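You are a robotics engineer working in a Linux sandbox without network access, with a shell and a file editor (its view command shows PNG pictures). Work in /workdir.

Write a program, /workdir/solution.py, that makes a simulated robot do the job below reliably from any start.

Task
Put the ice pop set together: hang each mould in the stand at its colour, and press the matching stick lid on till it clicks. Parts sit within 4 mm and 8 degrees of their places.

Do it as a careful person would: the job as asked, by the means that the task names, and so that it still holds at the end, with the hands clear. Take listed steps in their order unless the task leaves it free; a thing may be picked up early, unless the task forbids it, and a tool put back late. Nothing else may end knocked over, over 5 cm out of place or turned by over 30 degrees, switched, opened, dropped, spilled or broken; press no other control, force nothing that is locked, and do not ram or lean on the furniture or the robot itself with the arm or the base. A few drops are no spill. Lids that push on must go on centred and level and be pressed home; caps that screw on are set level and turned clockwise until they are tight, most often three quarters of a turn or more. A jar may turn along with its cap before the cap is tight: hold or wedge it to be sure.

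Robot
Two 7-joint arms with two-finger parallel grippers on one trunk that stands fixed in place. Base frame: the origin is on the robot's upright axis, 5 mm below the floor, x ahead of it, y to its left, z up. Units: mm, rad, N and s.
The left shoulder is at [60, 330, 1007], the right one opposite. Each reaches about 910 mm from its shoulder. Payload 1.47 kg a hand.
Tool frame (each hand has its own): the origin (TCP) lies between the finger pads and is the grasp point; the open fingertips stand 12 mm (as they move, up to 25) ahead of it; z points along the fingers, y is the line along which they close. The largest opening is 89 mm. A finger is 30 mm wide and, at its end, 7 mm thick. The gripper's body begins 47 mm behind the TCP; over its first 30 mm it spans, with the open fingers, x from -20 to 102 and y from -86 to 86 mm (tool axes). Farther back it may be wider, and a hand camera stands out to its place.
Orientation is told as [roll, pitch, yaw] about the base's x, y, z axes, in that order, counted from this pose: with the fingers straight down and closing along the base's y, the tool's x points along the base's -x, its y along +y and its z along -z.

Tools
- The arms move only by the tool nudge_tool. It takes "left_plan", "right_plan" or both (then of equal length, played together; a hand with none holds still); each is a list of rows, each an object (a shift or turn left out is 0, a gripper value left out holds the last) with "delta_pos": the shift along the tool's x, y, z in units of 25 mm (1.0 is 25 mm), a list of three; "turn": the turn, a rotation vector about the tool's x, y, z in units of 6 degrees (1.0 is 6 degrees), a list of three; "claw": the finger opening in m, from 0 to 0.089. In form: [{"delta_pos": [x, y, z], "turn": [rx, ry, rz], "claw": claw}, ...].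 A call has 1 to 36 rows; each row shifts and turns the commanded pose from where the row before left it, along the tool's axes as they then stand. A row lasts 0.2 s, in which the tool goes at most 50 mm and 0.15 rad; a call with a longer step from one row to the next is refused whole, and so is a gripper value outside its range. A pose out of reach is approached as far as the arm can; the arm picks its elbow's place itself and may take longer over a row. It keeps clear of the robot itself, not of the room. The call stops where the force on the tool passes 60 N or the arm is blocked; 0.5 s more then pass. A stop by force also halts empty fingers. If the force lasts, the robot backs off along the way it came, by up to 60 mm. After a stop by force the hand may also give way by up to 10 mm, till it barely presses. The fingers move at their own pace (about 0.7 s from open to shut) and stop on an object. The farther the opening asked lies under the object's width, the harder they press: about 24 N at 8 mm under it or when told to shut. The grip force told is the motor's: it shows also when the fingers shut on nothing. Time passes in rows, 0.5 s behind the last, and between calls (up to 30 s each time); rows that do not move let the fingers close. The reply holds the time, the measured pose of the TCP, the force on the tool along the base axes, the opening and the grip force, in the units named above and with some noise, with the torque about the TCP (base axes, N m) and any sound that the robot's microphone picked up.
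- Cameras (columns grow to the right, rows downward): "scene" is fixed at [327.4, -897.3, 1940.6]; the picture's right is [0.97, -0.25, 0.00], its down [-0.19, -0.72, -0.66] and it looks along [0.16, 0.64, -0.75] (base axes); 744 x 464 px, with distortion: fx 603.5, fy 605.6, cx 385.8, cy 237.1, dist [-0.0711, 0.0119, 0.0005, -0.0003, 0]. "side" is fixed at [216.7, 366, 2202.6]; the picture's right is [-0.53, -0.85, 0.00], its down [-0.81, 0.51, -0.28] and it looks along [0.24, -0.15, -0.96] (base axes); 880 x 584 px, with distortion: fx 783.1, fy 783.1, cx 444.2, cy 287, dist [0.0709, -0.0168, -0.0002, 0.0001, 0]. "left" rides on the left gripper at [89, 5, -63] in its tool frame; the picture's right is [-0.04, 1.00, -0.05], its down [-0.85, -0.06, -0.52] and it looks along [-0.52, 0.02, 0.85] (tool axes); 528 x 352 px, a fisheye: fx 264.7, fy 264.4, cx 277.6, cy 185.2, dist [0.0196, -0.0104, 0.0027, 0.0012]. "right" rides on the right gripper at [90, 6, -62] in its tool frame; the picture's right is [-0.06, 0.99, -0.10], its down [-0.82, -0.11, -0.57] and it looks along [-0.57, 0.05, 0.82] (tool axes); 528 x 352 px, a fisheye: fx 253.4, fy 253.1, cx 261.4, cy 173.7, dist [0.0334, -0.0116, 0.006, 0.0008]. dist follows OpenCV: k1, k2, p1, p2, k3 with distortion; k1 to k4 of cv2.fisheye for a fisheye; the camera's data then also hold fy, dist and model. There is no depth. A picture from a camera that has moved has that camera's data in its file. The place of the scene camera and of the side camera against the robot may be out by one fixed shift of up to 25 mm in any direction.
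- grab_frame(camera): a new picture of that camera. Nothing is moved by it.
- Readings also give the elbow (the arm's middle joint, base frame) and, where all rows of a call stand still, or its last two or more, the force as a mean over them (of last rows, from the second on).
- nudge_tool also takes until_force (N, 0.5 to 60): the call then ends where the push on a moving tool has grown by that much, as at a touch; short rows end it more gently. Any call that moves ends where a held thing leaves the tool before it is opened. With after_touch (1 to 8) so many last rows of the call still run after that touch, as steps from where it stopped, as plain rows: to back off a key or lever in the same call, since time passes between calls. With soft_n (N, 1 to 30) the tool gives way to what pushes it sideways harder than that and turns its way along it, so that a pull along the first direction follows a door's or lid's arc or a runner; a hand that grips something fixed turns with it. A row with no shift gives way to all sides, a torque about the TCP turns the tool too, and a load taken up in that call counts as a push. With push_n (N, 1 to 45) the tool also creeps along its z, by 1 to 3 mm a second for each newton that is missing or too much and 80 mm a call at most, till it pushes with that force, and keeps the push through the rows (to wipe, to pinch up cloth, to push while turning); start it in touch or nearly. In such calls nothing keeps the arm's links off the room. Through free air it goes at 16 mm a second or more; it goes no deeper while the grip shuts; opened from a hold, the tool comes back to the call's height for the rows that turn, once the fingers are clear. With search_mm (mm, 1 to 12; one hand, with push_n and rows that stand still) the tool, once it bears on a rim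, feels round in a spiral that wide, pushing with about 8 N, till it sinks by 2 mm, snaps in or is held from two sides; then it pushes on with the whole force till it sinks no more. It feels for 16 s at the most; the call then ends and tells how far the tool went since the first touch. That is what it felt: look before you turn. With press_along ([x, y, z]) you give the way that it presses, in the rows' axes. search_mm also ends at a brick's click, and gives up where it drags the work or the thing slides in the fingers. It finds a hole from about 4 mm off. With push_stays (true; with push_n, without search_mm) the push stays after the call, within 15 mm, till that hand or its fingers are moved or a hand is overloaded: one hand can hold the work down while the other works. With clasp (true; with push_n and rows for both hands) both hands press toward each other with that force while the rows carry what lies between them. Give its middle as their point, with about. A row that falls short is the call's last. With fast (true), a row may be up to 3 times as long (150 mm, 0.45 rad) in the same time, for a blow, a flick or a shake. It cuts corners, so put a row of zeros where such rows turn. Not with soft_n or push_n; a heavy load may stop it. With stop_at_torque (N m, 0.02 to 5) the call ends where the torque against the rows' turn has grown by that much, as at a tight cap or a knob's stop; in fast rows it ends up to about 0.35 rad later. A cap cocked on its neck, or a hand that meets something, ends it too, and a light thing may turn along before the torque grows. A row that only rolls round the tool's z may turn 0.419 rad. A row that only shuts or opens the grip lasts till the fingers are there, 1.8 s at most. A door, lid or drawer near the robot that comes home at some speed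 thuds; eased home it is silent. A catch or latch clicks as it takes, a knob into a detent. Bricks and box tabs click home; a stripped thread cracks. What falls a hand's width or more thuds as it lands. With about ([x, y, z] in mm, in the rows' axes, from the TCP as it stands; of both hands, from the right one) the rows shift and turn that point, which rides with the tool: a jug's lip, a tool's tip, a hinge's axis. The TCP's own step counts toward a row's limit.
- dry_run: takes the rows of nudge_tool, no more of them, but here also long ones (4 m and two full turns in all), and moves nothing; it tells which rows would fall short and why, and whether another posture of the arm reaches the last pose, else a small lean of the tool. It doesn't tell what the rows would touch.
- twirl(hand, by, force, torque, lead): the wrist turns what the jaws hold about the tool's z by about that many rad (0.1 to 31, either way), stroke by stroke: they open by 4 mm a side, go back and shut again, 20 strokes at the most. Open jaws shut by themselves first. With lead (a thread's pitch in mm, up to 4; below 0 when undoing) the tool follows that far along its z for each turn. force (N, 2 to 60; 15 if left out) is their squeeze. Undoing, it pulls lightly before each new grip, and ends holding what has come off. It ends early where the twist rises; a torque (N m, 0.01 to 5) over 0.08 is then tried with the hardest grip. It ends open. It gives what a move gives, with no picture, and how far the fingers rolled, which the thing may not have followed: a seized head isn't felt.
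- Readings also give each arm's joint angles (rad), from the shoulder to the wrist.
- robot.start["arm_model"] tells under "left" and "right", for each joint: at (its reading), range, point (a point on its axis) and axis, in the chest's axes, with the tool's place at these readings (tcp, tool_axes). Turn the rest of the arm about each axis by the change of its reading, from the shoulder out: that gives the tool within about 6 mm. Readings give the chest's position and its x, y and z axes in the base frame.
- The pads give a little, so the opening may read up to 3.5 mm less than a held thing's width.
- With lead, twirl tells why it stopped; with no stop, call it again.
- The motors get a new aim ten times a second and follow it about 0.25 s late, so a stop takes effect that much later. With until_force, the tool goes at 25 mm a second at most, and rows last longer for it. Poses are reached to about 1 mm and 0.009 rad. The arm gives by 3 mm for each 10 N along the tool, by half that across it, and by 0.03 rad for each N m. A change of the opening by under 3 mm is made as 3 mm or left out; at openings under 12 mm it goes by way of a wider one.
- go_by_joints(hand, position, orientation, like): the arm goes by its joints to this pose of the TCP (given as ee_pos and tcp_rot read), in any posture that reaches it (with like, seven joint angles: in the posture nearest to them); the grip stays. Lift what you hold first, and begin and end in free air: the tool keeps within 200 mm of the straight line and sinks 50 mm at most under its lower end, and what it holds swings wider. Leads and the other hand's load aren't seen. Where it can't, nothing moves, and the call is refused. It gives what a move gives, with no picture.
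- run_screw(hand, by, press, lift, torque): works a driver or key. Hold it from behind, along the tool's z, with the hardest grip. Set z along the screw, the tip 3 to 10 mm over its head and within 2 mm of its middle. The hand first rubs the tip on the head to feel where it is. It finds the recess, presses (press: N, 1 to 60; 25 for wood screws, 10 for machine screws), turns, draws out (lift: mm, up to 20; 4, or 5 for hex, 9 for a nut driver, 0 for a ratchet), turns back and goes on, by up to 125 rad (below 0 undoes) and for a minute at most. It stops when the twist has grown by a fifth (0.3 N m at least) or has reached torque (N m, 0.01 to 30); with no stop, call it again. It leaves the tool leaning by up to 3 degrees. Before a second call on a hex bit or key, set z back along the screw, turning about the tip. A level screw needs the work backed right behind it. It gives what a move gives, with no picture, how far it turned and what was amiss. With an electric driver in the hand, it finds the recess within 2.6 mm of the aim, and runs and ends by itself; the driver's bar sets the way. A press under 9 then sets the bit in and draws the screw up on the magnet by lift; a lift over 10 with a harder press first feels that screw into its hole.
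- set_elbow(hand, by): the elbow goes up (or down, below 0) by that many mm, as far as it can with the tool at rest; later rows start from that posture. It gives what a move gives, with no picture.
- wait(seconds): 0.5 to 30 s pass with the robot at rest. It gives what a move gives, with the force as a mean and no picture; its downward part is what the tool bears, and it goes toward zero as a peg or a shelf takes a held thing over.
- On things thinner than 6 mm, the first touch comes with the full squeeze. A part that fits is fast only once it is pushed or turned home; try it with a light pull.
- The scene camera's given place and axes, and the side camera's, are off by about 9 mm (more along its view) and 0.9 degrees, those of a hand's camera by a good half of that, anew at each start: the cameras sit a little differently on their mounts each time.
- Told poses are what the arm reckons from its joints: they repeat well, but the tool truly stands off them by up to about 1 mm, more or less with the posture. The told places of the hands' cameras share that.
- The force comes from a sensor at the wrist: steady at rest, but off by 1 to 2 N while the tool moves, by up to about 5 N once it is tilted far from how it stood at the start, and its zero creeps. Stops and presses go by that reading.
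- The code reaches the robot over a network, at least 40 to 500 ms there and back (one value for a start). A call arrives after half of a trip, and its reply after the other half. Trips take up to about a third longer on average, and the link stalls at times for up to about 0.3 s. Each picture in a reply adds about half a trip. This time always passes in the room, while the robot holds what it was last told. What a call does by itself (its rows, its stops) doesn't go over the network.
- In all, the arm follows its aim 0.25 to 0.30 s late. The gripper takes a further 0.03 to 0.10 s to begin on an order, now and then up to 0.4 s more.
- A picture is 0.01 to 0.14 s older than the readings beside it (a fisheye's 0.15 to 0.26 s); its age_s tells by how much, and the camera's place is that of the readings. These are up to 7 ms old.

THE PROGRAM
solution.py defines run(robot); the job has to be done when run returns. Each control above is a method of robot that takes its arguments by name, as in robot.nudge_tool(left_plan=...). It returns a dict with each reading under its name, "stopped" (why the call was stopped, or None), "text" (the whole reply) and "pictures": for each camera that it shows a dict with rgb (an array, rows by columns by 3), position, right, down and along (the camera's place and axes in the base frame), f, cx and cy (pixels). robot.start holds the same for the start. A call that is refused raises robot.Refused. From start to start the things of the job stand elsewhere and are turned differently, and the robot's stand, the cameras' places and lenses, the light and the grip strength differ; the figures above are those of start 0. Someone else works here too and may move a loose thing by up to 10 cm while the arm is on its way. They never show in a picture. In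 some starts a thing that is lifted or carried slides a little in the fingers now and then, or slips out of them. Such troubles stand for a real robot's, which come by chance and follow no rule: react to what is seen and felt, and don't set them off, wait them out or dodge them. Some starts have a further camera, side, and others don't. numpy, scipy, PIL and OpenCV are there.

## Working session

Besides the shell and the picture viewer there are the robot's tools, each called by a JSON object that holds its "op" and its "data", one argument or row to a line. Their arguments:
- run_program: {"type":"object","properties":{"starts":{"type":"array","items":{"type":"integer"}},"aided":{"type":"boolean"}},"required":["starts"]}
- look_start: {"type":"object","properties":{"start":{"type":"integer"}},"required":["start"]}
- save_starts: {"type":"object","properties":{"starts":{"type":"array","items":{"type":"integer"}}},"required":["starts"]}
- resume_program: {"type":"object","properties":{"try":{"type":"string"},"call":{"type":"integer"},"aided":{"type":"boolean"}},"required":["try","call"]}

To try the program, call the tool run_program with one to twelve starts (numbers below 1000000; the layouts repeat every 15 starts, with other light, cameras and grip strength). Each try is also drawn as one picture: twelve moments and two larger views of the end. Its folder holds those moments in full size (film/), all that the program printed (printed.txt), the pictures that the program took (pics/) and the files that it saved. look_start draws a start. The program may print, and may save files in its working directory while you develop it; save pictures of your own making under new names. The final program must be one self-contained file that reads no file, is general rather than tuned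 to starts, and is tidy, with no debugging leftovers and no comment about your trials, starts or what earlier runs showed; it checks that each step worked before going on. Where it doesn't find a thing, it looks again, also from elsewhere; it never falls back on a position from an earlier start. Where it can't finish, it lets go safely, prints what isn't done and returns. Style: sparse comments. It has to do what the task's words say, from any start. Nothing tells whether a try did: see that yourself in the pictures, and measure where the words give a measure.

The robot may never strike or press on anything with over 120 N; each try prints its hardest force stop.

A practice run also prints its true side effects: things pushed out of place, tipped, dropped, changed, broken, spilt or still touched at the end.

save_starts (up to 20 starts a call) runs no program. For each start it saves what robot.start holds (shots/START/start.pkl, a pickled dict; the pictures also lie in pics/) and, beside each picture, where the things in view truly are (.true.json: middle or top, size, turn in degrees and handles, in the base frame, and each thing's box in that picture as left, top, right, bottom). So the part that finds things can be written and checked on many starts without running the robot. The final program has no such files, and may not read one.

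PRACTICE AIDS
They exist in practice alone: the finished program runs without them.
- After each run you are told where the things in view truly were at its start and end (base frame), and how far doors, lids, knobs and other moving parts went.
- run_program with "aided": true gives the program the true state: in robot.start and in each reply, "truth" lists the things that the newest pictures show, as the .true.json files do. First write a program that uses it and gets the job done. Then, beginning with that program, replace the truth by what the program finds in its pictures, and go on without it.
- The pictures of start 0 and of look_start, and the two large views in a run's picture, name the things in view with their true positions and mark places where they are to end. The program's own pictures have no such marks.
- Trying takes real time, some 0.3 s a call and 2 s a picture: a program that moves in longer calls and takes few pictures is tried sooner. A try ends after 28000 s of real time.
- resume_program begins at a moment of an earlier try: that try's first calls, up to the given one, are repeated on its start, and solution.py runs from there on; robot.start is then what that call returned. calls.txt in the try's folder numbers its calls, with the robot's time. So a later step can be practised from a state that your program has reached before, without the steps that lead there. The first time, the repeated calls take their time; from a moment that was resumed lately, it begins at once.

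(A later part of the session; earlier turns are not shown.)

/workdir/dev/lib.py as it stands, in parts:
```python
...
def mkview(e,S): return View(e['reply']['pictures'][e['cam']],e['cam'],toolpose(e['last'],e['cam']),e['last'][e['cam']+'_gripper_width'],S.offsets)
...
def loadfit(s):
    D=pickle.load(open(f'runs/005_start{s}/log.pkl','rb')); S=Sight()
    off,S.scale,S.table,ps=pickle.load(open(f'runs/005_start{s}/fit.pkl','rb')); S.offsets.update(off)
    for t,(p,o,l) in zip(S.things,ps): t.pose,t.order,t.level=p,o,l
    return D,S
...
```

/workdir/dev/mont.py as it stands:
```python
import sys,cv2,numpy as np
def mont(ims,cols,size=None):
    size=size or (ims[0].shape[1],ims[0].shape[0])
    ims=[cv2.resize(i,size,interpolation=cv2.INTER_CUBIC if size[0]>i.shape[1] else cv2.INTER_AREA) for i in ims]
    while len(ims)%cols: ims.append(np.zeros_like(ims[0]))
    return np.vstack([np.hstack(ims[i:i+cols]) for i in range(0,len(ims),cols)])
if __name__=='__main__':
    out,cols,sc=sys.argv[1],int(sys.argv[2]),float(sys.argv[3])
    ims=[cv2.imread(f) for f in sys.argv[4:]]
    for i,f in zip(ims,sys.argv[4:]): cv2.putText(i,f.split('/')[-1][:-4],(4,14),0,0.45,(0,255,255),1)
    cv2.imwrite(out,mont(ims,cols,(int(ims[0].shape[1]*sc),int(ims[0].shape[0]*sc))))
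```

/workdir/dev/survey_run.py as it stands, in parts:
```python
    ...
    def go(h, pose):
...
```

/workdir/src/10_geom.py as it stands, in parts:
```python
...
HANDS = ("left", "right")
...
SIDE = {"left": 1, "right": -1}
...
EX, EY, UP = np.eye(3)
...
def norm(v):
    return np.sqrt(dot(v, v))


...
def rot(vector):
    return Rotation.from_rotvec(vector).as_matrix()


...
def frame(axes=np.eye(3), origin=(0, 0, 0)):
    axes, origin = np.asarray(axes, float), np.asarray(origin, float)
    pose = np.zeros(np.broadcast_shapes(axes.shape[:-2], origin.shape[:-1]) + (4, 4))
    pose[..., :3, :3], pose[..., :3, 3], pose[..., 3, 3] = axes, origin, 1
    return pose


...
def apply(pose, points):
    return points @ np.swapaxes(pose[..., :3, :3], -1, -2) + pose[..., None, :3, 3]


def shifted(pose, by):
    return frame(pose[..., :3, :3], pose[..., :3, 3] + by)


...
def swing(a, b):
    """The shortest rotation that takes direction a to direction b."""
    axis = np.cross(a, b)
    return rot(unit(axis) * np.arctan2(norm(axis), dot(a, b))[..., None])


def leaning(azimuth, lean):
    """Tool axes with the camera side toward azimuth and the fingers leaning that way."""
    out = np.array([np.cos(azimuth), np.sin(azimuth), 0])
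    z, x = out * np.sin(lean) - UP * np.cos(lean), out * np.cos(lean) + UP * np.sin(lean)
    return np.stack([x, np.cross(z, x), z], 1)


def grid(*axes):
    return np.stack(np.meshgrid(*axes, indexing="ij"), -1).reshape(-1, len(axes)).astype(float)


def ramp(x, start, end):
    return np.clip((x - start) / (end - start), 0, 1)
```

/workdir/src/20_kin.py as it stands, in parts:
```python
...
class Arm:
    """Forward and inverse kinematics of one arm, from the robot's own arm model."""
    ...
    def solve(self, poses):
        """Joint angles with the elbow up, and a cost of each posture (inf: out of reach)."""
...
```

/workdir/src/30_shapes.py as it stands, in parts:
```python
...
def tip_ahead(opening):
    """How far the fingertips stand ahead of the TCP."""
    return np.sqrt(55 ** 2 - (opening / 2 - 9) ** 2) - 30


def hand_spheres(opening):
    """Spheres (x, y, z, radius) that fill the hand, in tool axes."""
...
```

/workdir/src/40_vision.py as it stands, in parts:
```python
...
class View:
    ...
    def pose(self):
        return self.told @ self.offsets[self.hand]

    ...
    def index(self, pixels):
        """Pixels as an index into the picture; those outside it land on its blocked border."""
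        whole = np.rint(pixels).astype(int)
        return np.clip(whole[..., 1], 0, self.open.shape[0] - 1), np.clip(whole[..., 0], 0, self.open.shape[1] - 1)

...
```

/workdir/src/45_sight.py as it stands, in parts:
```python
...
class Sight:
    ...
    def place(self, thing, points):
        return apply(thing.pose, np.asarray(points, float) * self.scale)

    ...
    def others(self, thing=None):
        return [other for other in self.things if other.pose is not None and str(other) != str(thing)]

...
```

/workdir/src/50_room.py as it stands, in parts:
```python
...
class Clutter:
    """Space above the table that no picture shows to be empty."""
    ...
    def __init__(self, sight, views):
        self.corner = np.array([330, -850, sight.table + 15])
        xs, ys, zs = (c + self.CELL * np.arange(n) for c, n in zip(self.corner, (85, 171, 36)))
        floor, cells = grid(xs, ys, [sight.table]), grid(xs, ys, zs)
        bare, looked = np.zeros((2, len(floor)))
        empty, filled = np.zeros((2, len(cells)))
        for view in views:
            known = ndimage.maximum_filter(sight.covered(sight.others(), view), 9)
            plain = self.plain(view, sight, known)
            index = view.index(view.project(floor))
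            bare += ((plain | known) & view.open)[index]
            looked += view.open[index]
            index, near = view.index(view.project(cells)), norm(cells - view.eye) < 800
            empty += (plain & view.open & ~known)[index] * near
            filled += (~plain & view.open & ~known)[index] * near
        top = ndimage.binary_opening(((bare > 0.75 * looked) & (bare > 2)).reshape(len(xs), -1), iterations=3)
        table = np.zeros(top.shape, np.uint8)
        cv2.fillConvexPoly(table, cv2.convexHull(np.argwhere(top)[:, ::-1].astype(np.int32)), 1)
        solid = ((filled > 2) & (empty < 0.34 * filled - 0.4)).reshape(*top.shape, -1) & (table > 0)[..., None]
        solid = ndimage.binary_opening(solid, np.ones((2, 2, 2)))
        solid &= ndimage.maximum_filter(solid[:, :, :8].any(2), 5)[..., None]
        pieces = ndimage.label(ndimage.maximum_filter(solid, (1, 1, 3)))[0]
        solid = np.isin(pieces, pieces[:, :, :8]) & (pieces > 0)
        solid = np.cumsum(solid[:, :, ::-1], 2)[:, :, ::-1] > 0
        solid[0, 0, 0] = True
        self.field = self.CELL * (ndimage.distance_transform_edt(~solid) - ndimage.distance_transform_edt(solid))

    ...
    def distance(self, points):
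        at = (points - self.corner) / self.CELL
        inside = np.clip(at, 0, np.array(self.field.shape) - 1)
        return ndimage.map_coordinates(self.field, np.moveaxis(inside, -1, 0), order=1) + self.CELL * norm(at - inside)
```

View /workdir/view/a.png

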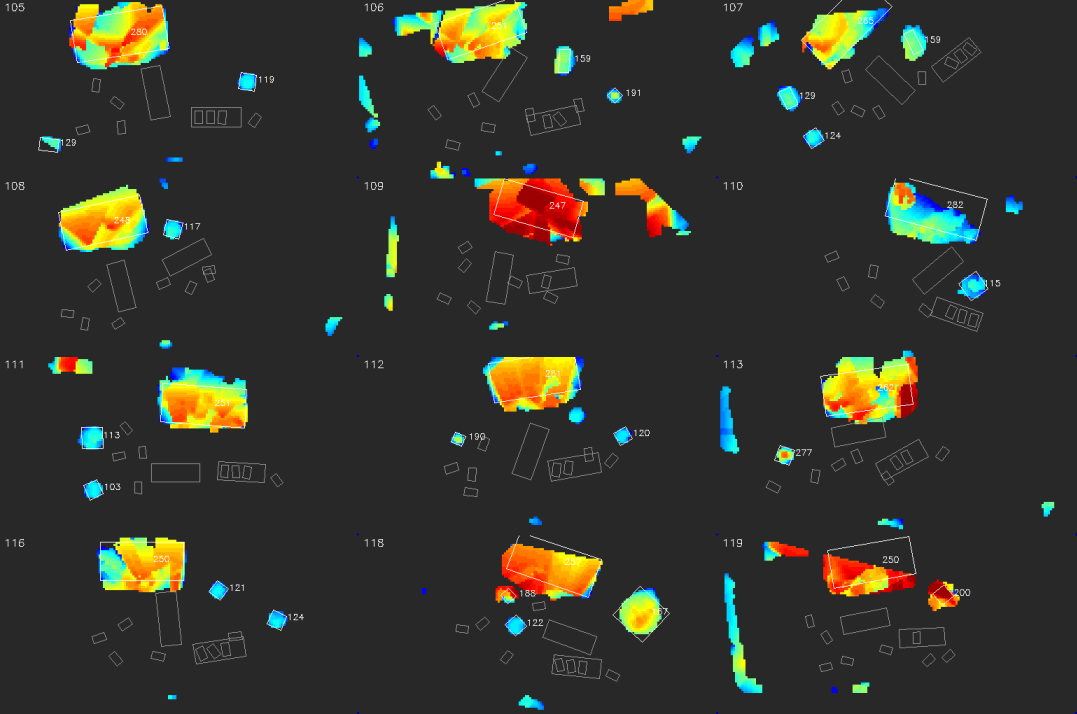

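```bash
cd /workdir && python3 - <<'E'
p='src/50_room.py'; s=open(p).read()
s=s.replace('''        solid = ((filled > 2)''','''        for thing in sight.others():
            for x, y, _ in np.rint((sight.place(thing, thing.shape.skin) - self.corner) / self.CELL):
                cv2.circle(table, (int(y), int(x)), 4 if thing is sight.stand else 2, 0, -1)
        solid = ((filled > 2)''')
open(p,'w').write(s)
E
cat > src/60_plan.py <<'E'
# ---------------------------------------------------------------- planning

HALF_TURN = frame(np.diag([-1.0, -1.0, 1.0]))
PLAY = 17


class Grip:
    """A way to hold a part: the tool's pose in the part's frame. A final grip can put it in its place."""

    def __init__(self, pose, width, cost=0.0, final=False):
        self.pose, self.width, self.cost, self.final = pose, width, cost, final
        self.opening = width + PLAY
        self.lean = np.degrees(np.arccos(np.clip(-pose[2, 2], -1, 1)))
        self.spheres = hand_spheres(self.opening)
        self.spheres[self.spheres[:, 3] < 7, 2] += tip_ahead(width) - tip_ahead(self.opening)


def list_grips(kind, scale):
    def make(axis, lean, width, cost, depth, floor=None, height=None):
        sin, cos, sideways = np.sin(np.radians(lean)), np.cos(np.radians(lean)), np.cross(UP, axis)
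        z = sideways * sin - UP * cos
        beyond = min(depth - 15 * abs(cos), (11 if kind == "mould" or floor is None else 7) * ramp(abs(lean), 0, 40))
        tip = height * scale - beyond * cos / abs(sin) if floor is None else floor + 15 * abs(sin)
        origin = sideways * np.sign(lean) * beyond + UP * tip - z * tip_ahead(width * scale)
        return Grip(frame(np.stack([np.cross(axis, z), axis, z], 1), origin), width * scale, cost, floor is not None)

    def both(*leans):
        return [sign * lean for lean in leans for sign in (1, -1)]

    if kind == "mould":
        floor = COLLAR_TOP * scale + 1.5
        return ([make(EX, lean, 27.2, 0, 99, floor) for lean in range(-40, 81, 10)]
                + [make(EY, lean, 51.6, 0.5, 99, floor) for lean in range(-40, 81, 10)]
                + [make(EY, lean, 51.6, 2.5, 11, floor) for lean in (70, 80)]
                + [make(EY, lean, 50, 0.5, 10, height=36) for lean in both(65, 75, 90, 105)])
    floor = TRAY * scale + 3
    return ([make(EX, lean, 8.2, 0, 99, floor) for lean in range(-50, 71, 10)]
            + [make(EY, lean, 22.6, 0.3, 99, floor) for lean in range(-80, 81, 10)]
            + [make(EY, lean, 22.6, cost, depth, floor) for lean in both(30, 40, 50, 60, 70)
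               for cost, depth in ((1, 11), (3, 6))]
            + [make(EY, lean, 60.3, 0.5, 13, height=1) for lean in both(55, 70, 90, 110, 125)]
            + [make(EY, lean, 13, cost, depth, height=-30) for lean in both(80, 100, 125, 150)
               for cost, depth in ((1, 14), (2.5, 7))])


class Planner:
    """Chooses hands, grips, places to change grip at, viewpoints and paths."""

    def __init__(self, sight, arms):
        self.sight, self.arms, self.clutter = sight, arms, None

    def prepare(self, views):
        sight = self.sight
        self.clutter = Clutter(sight, views)
        self.grips = {kind: list_grips(kind, sight.scale) for kind in ("mould", "lid")}
        self.clashes = {}
        feet = np.concatenate([sight.place(thing, thing.shape.marks)[:, :2] for thing in sight.others()])
        self.area = cv2.convexHull(feet.astype(np.float32))

    def goal(self, part):
        sight = self.sight
        height = PLATE[2] - COLLAR + RIM * (part.kind == "lid")
        slot = SLOTS[sight.stand.order.index(part.colour)]
        return upright(sight.stand.pose @ frame(origin=sight.scale * np.array([slot, 0, height])))

    def clearance(self, points, skip, within=110):
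        clear = np.full(points.shape[:-1], float(within))
        for thing in self.sight.others(skip):
            corners = self.sight.place(thing, thing.shape.skin)
            near = ((points > corners.min(0) - within) & (points < corners.max(0) + within)).all(-1)
            clear[near] = np.minimum(clear[near], self.sight.distance(thing, points[near]))
        return clear

    def crowding(self, centres, radii, skip, spare=0):
        """A cost for each set of spheres that grows as they come near anything."""
        if self.sight.table is None:
            return np.zeros(len(centres))
        radii = radii + 6 * (radii > 10) + spare
        things = (self.clearance(centres, skip, min(radii.max(), 55) + 8) - radii).min(-1, initial=99, where=radii < 70)
        table = (centres[..., 2] - radii).min(-1) - self.sight.table
        cost = 3 * ramp(things, 7, 1) ** 2 + 2 * np.maximum(1 - things, 0) + ramp(table, 6, 2) + 8 * np.maximum(1.5 - table, 0)
        if self.clutter:
            clutter = (self.clutter.distance(centres) - radii).min(-1)
            cost += 2 * ramp(clutter, 25, 0) ** 2 + 0.3 * np.maximum(-clutter, 0)
        return cost

    def rate(self, hand, part, poses, grips, in_air=False):
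        """The cost of each grip on the part at each pose, either way round: [pose, way, grip]."""
        tools = np.stack([poses, poses @ HALF_TURN], 1)[:, :, None] @ np.array([grip.pose for grip in grips])
        shape, tools = tools.shape[:3], tools.reshape(-1, 4, 4)
        spheres, arm = np.array([grip.spheres for grip in grips]), self.arms[hand]
        likely = (tools[:, 2, 2] < 0.1) & (SIDE[hand] * tools[:, 1, 2] < -0.45) if in_air else tools[:, 2, 2] < -0.1
        likely = np.flatnonzero(likely & (norm(tools[:, :3, 3] - 260 * tools[:, :3, 2] - arm.shoulder) < 740))
        costs = np.full(len(tools), np.inf)
        for batch in np.array_split(likely, 1 + len(likely) // 2500) if len(likely) else []:
            cost = arm.solve(tools[batch])[1]
            for nearby in (70 * UP, -45 * tools[batch, :3, 2]):
                cost = np.maximum(cost, arm.solve(shifted(tools[batch], nearby))[1] - 0.3)
            batch, cost = batch[np.isfinite(cost)], cost[np.isfinite(cost)]
            if len(batch):
                hands = spheres[batch % len(grips)]
                hands = np.concatenate([hands, hands[:, hands[0, :, 3] > 7] - [0, 0, 30, 0]], 1)
                costs[batch] = cost + self.crowding(apply(tools[batch], hands[..., :3]), hands[..., 3], part, 8 * in_air)
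        return costs.reshape(shape)

    def lay_bys(self, part):
        """Poses on free parts of the table in which the part stays put."""
        sight = self.sight
        points = grid(range(400, 900, 20), range(-600, 601, 20), [sight.table + 25])
        inside = np.array([cv2.pointPolygonTest(self.area, (x, y), True) for x, y, _ in points])
        room = np.min([self.clearance(points + z * UP, part, 130) for z in (-20, 35)] + [self.clutter.distance(points)], 0)
        far = np.max([norm(points - arm.shoulder) for arm in self.arms.values()], 0)
        merit = room - 5 * np.maximum(80 - room, 0) - 0.3 * np.maximum(far - 700, 0) + 10 * np.minimum(inside - 15, 0)
        spots = []
        while len(spots) < 5 and (not spots or merit.max() > -40):
            spots.append(points[merit.argmax()])
            merit[norm(points - spots[-1]) < 120] = -np.inf
        tilt, turn = (78, 360) if part.kind == "lid" else (0, 180)
        turns = rot(np.radians(np.arange(0, turn, 22.5))[:, None] * UP) @ rot(np.radians(tilt) * EY)
        lowest = sight.scale * (part.shape.skin @ turns[0][2]).min()
        return frame(turns, np.array(spots)[:, None] - (25 + lowest) * UP).reshape(-1, 4, 4)

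    def meetings(self):
        """Poses in the air between the arms, to pass a part from hand to hand."""
        spots = grid([520, 620], [-70, 0, 70], self.sight.table + np.array([170, 240]))
        return frame(Rotation.random(720, random_state=0).as_matrix(), np.tile(spots, (60, 1)))

    def clash(self, kind):
        """The cost of two hands holding a part at once: [first grip, way, second grip]."""
        if kind not in self.clashes:
            grips = self.grips[kind]
            hands = [[apply(way @ g.pose, g.spheres[:, :3]) for g in grips] for way in (frame(), HALF_TURN)]
            costs = np.full((len(grips), 2, len(grips)), np.inf)
            for (i, a), way, (j, b) in itertools.product(enumerate(grips), (0, 1), enumerate(grips)):
                if a.final and not b.final:
                    clear = (cdist(hands[0][i], hands[way][j]) - a.spheres[:, 3:] - b.spheres[:, 3]).min()
                    costs[i, way, j] = costs[j, way, i] = 2 * ramp(clear, 14, 5) if clear > 5 else np.inf
            self.clashes[kind] = costs
        return self.clashes[kind]

    def route(self, part, goals, setbacks=0):
        """The cheapest way to one of the goals: its cost, and its legs up to where the part is next let go.

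        A leg is (hand, grip, whether the part's frame is to be turned about first, pose to reach, kind of place)."""
        grips = self.grips[part.kind]
        placing = len(goals) == 1

        def rate(poses, in_air=False):
            return np.array([self.rate(hand, part, poses, grips, in_air) for hand in HANDS])

        def least(costs):
            return np.unravel_index(costs.argmin(), costs.shape)

        hold = np.array([grip.cost for grip in grips]) + setbacks * self.sight.random.random((2, len(grips)))
        lean = np.array([grip.lean if grip.final else np.inf for grip in grips]) / 45
        start, end = rate(part.pose[None])[:, 0], rate(goals)
        if placing:
            end += 0.7 * lean ** 2 + 0.5 * lean ** 6 if part.kind == "lid" else 0.3 * lean ** 2
        to_go = [hold + end.min((1, 2))]
        if (start + to_go[0][:, None]).min() > 7:
            lay_bys, meetings, clash = self.lay_bys(part), self.meetings(), self.clash(part.kind)
            on_table, in_air = rate(lay_bys), rate(meetings, True)
            passing = np.array([[(in_air[h, :, 0, g, None, None] + in_air[1 - h]).min(0) for g in range(len(grips))]
                                for h in (0, 1)]) + clash + 5
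            for _ in range(3):
                onward = (on_table + to_go[-1][:, None, None]).min((0, 2, 3))
                by_table = (on_table + onward[:, None, None]).min((1, 2)) + 5
                by_air = (passing + to_go[-1][::-1, None, None]).min((2, 3))
                to_go.append(hold + np.minimum(by_table, by_air))
        totals = np.array([start + cost[:, None] for cost in to_go])
        changes, h, way, g = least(totals)
        legs = []
        while changes:
            by_air = passing[h, g] + to_go[changes - 1][1 - h]
            by_table = on_table[h, :, :, g] + (on_table + to_go[changes - 1][:, None, None]).min((0, 2, 3))[:, None] + 5
            if by_table.min() <= by_air.min():
                spot, turned = least(by_table)
                return totals.min(), legs + [(HANDS[h], grips[g], way, either_way(lay_bys[spot])[turned], "table")]
            next_way, next_g = least(by_air)
            meeting = meetings[(in_air[h, :, 0, g] + in_air[1 - h, :, next_way, next_g]).argmin()]
            legs.append((HANDS[h], grips[g], way, meeting, "air"))
            changes, h, way, g = changes - 1, 1 - h, next_way, next_g
        spot, turned = least(end[h, :, :, g])
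        return totals.min(), legs + [(HANDS[h], grips[g], way, either_way(goals[spot])[turned], "goal" if placing else "table")]


E
python3 - <<'E'
p='/workdir/src/10_geom.py'; s=open(p).read()
s=s.replace('''def leaning(''','''def upright(pose):
    return frame(swing(pose[:3, 2], UP) @ pose[:3, :3], pose[:3, 3])


def either_way(pose):
    """The two poses in which a part looks the same."""
    return pose, pose * [-1, -1, 1, 1]


def leaning(''')
open(p,'w').write(s)
p='/workdir/src/60_plan.py'; s=open(p).read()
s=s.replace("HALF_TURN = frame(np.diag([-1.0, -1.0, 1.0]))\n","").replace("np.stack([poses, poses @ HALF_TURN], 1)","np.stack(either_way(poses), 1)").replace("(frame(), HALF_TURN)","either_way(frame())")
open(p,'w').write(s)
E
cat > dev/t_plan.py <<'E'
exec(open('/workdir/dev/lib.py').read())
def gname(g): return ('F' if abs(g.pose[0,1])>.5 else 'E' if g.final else 'T' if g.width>40 else 'S')+str(int(round(g.lean*np.sign(g.pose[2,0]+1e-6))))
for s in sys.argv[1:]:
    D,S=loadfit(s); V=[mkview(e,S) for e in D['log'] if e['tag']=='survey']
    P=Planner(S,{h:Arm(D['start'],h) for h in HANDS}); P.prepare(V); out=[]; t0=time.time()
    far=lambda t:-min(norm(P.goal(t)[:3,3]-a.shoulder) for a in P.arms.values())
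    for t in sorted(S.moulds.values(),key=far)+sorted(S.lids.values(),key=far):
        d=''
        for k in range(4):
            c,legs=P.route(t,P.goal(t)[None])
            d+=f"({c:.1f})"+'>'.join(l[0][0]+gname(l[1]) for l in legs); t.pose=legs[-1][3]
            if legs[-1][4]=='goal': break
        out.append(t.colour[:2]+d)
    print(s,round(time.time()-t0),' '.join(out[:4]),'|',' '.join(out[4:]))
E
export OMP_NUM_THREADS=1 OPENBLAS_NUM_THREADS=1; (python3 dev/t_plan.py 106 107 108 109 110 111 > /tmp/a.txt 2>&1 &  python3 dev/t_plan.py 105 112 113 116 118 119 > /tmp/b.txt 2>&1; wait); cat /tmp/a.txt /tmp/b.txt
```

```text
106 6 pi(2.2)lE50 gr(1.3)lE40 pu(1.3)lE-40 or(0.6)lF-20 | pi(8.3)lE50 gr(6.9)rE-70(1.5)lE40 pu(18.1)lS125>rF60 or(0.3)lF20
107 3 or(1.4)lF40 pu(0.8)lF40 gr(0.7)lF30 pi(0.7)lF30 | or(inf)lF-50 pu(373.2)rF50>lT70(2.4)rE40 gr(1.4)rE40 pi(3.5)rF50
108 2 or(0.6)lF-20 pu(0.6)lF-10 gr(0.6)lF-20 pi(0.6)lF-20 | or(2.0)lE-30 pu(1.9)lE-30 gr(15.2)rF50>lT70(1.8)lE-30 pi(4.0)lE-50
109 6 pi(1.1)lE20 gr(1.0)lF10 pu(0.6)lF-10 or(1.8)lE30 | pi(1.4)lE30 gr(7.5)rS125>lE10 pu(31.5)lT-110>rF40 or(8.7)rT125>lF-10
110 0 or(2.1)rE50 pu(3.1)lE50 gr(0.5)rF10 pi(1.2)lE30 | or(0.2)rF20 pu(1.9)rE-30 gr(0.0)rF10 pi(0.0)rF0
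111 0 pu(0.6)lF10 gr(1.3)lF40 or(0.6)lF10 pi(0.6)lF-10 | pu(0.0)rF0 gr(5.9)rE-30 or(0.0)rF0 pi(0.1)rF10
105 2 or(1.2)lE30 pu(0.9)lF30 gr(0.6)lF30 pi(0.5)lF-10 | or(1.2)lE30 pu(0.6)lE20 gr(7.4)rT-70>lF-40 pi(0.1)lF10
112 2 or(1.3)lE40 pu(0.8)rF40 gr(1.3)lE30 pi(0.5)lF-10 | or(29.1)rE-70(1.4)lE40 pu(1.1)lE30 gr(1.5)rE-30 pi(0.1)lF10
113 4 pi(0.9)lF40 gr(0.6)lF30 pu(0.7)lF30 or(0.5)lF20 | pi(1.0)lF40 gr(7.6)rT70>lF40 pu(13.4)rS125>lF30 or(0.6)lF30
116 2 pi(2.3)lE50 gr(1.4)lE40 pu(1.0)lF40 or(0.6)lF20 | pi(2.5)lE40 gr(8.9)rT110(1.4)lE40 pu(0.8)rE30 or(0.3)lF20
118 0 or(0.7)lF30 pu(2.1)rE40 gr(0.8)lF40 pi(1.0)lF40 | or(0.2)rF20 pu(0.0)rF10 gr(2.5)rE50 pi(0.0)rF0
119 4 or(0.7)lF30 pu(0.7)lF20 gr(0.7)lF20 pi(0.6)lF20 | or(8.4)rE-80(2.5)lE40 pu(5.1)lE-50 gr(7.2)rE80(1.8)lE-30 pi(0.4)lF20
```

```bash
cd /workdir && cat > dev/t.py <<'E'
exec(open('/workdir/dev/lib.py').read())
def gname(g): return ('F' if abs(g.pose[0,1])>.5 else 'E' if g.final else 'T' if g.width>40 else 'S')+str(int(round(g.lean*np.sign(g.pose[2,0]+1e-6))))
D,S=loadfit(107); V=[mkview(e,S) for e in D['log'] if e['tag']=='survey']
P=Planner(S,{h:Arm(D['start'],h) for h in HANDS}); P.prepare(V); G=P.grips['lid']
for t in list(S.lids.values())+[S.rest]:
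    d=t.pose[:3,3]-P.arms['right'].shoulder
    print(t,t.pose[:3,3],np.degrees(np.arctan2(t.pose[1,0],t.pose[0,0])),norm(d[:2]),np.degrees(np.arctan2(d[1],d[0])))
for c in ('orange','purple'):
  for dy in (0,15,-15):
    t=S.lids[c]; F=P.rate('right',t,(t.pose@frame(rot(np.radians(dy)*UP)))[None],G)[0].min(0)
    print(c,dy,[(gname(g),round(float(f),1)) for g,f in zip(G,F) if np.isfinite(f)])
import json
for s in range(20):
    T={}
    for f in glob.glob(f'shots/{s}/pics/*.true.json'):
        j=json.load(open(f)); j=j if isinstance(j,list) else j.get('things',j)
        for t in j: T[t['name']]=t
    print(s,[int(min(norm(np.array(t['centre'][:2])-[60,y]) for y in(330,-330))) for n,t in sorted(T.items()) if 'stick' in n or 'pop m' in n],end='; ')
E
python3 dev/t.py
```

```text
orange lid [ 939.81 -343.58  817.87] 140.15804004178548 880.0195820572834 -0.8844501976457793
purple lid [ 803.42 -112.01  758.68] 94.071089251747 774.8177417957684 16.340503083867414
green lid [ 873.46 -257.87  813.91] 154.03240348852242 816.7507701547063 5.066326851762974
pink lid [ 907.14 -300.85  814.84] 128.02234758161111 847.7461986763824 1.9707660014782487
rest [ 890.49 -279.26  743.91] 128.1812795321949 832.1382164835233 3.4958381131977307
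orange 0 []
orange 15 [('E-60', 18.0), ('E60', 17.9), ('E50', 17.7), ('E50', 18.0), ('E-50', 17.9), ('E-50', 18.2), ('E60', 24.8), ('E60', 29.0), ('E-60', 24.8), ('E-60', 29.0), ('T55', 25.3), ('T-55', 25.4)]
orange -15 [('F70', 2.0)]
purple 0 [('F-50', 365.3), ('F50', 364.7)]
purple 15 [('F50', 246.3), ('F60', 253.3)]
purple -15 [('T90', 81.5), ('T-90', 89.0), ('T110', 108.4), ('T-110', 94.3), ('T125', 117.2), ('T-125', 204.2), ('S80', 75.9), ('S80', 23.8), ('S-80', 75.9), ('S-80', 23.9), ('S100', 108.4), ('S100', 58.2), ('S-100', 108.4), ('S-100', 58.2), ('S125', 147.0), ('S125', 94.2), ('S-125', 247.2), ('S-125', 194.4)]
0 [711, 543, 511, 570, 512, 605, 626, 585]; 1 [602, 629, 514, 608, 639, 595, 431, 635]; 2 [591, 512, 729, 485, 655, 495, 819, 610]; 3 [513, 722, 426, 680, 438, 654, 610, 666]; 4 [700, 761, 787, 607, 503, 688, 555, 656]; 5 [579, 442, 704, 459, 617, 483, 743, 522]; 6 [779, 544, 678, 571, 510, 582, 643, 564]; 7 [705, 621, 556, 657, 591, 628, 471, 617]; 8 [602, 664, 560, 699, 655, 691, 550, 607]; 9 [673, 573, 705, 573, 678, 575, 587, 582]; 10 [774, 531, 576, 553, 670, 533, 654, 540]; 11 [529, 638, 629, 597, 586, 587, 696, 582]; 12 [661, 668, 590, 679, 514, 695, 511, 747]; 13 [698, 450, 564, 522, 670, 500, 844, 548]; 14 [524, 547, 630, 552, 712, 671, 489, 634]; 15 [711, 543, 511, 570, 512, 605, 626, 585]; 16 [602, 628, 514, 608, 639, 595, 431, 635]; 17 [591, 512, 729, 485, 655, 495, 819, 610]; 18 [513, 724, 426, 679, 438, 654, 610, 667]; 19 [700, 761, 787, 614, 503, 688, 555, 648]; 
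```

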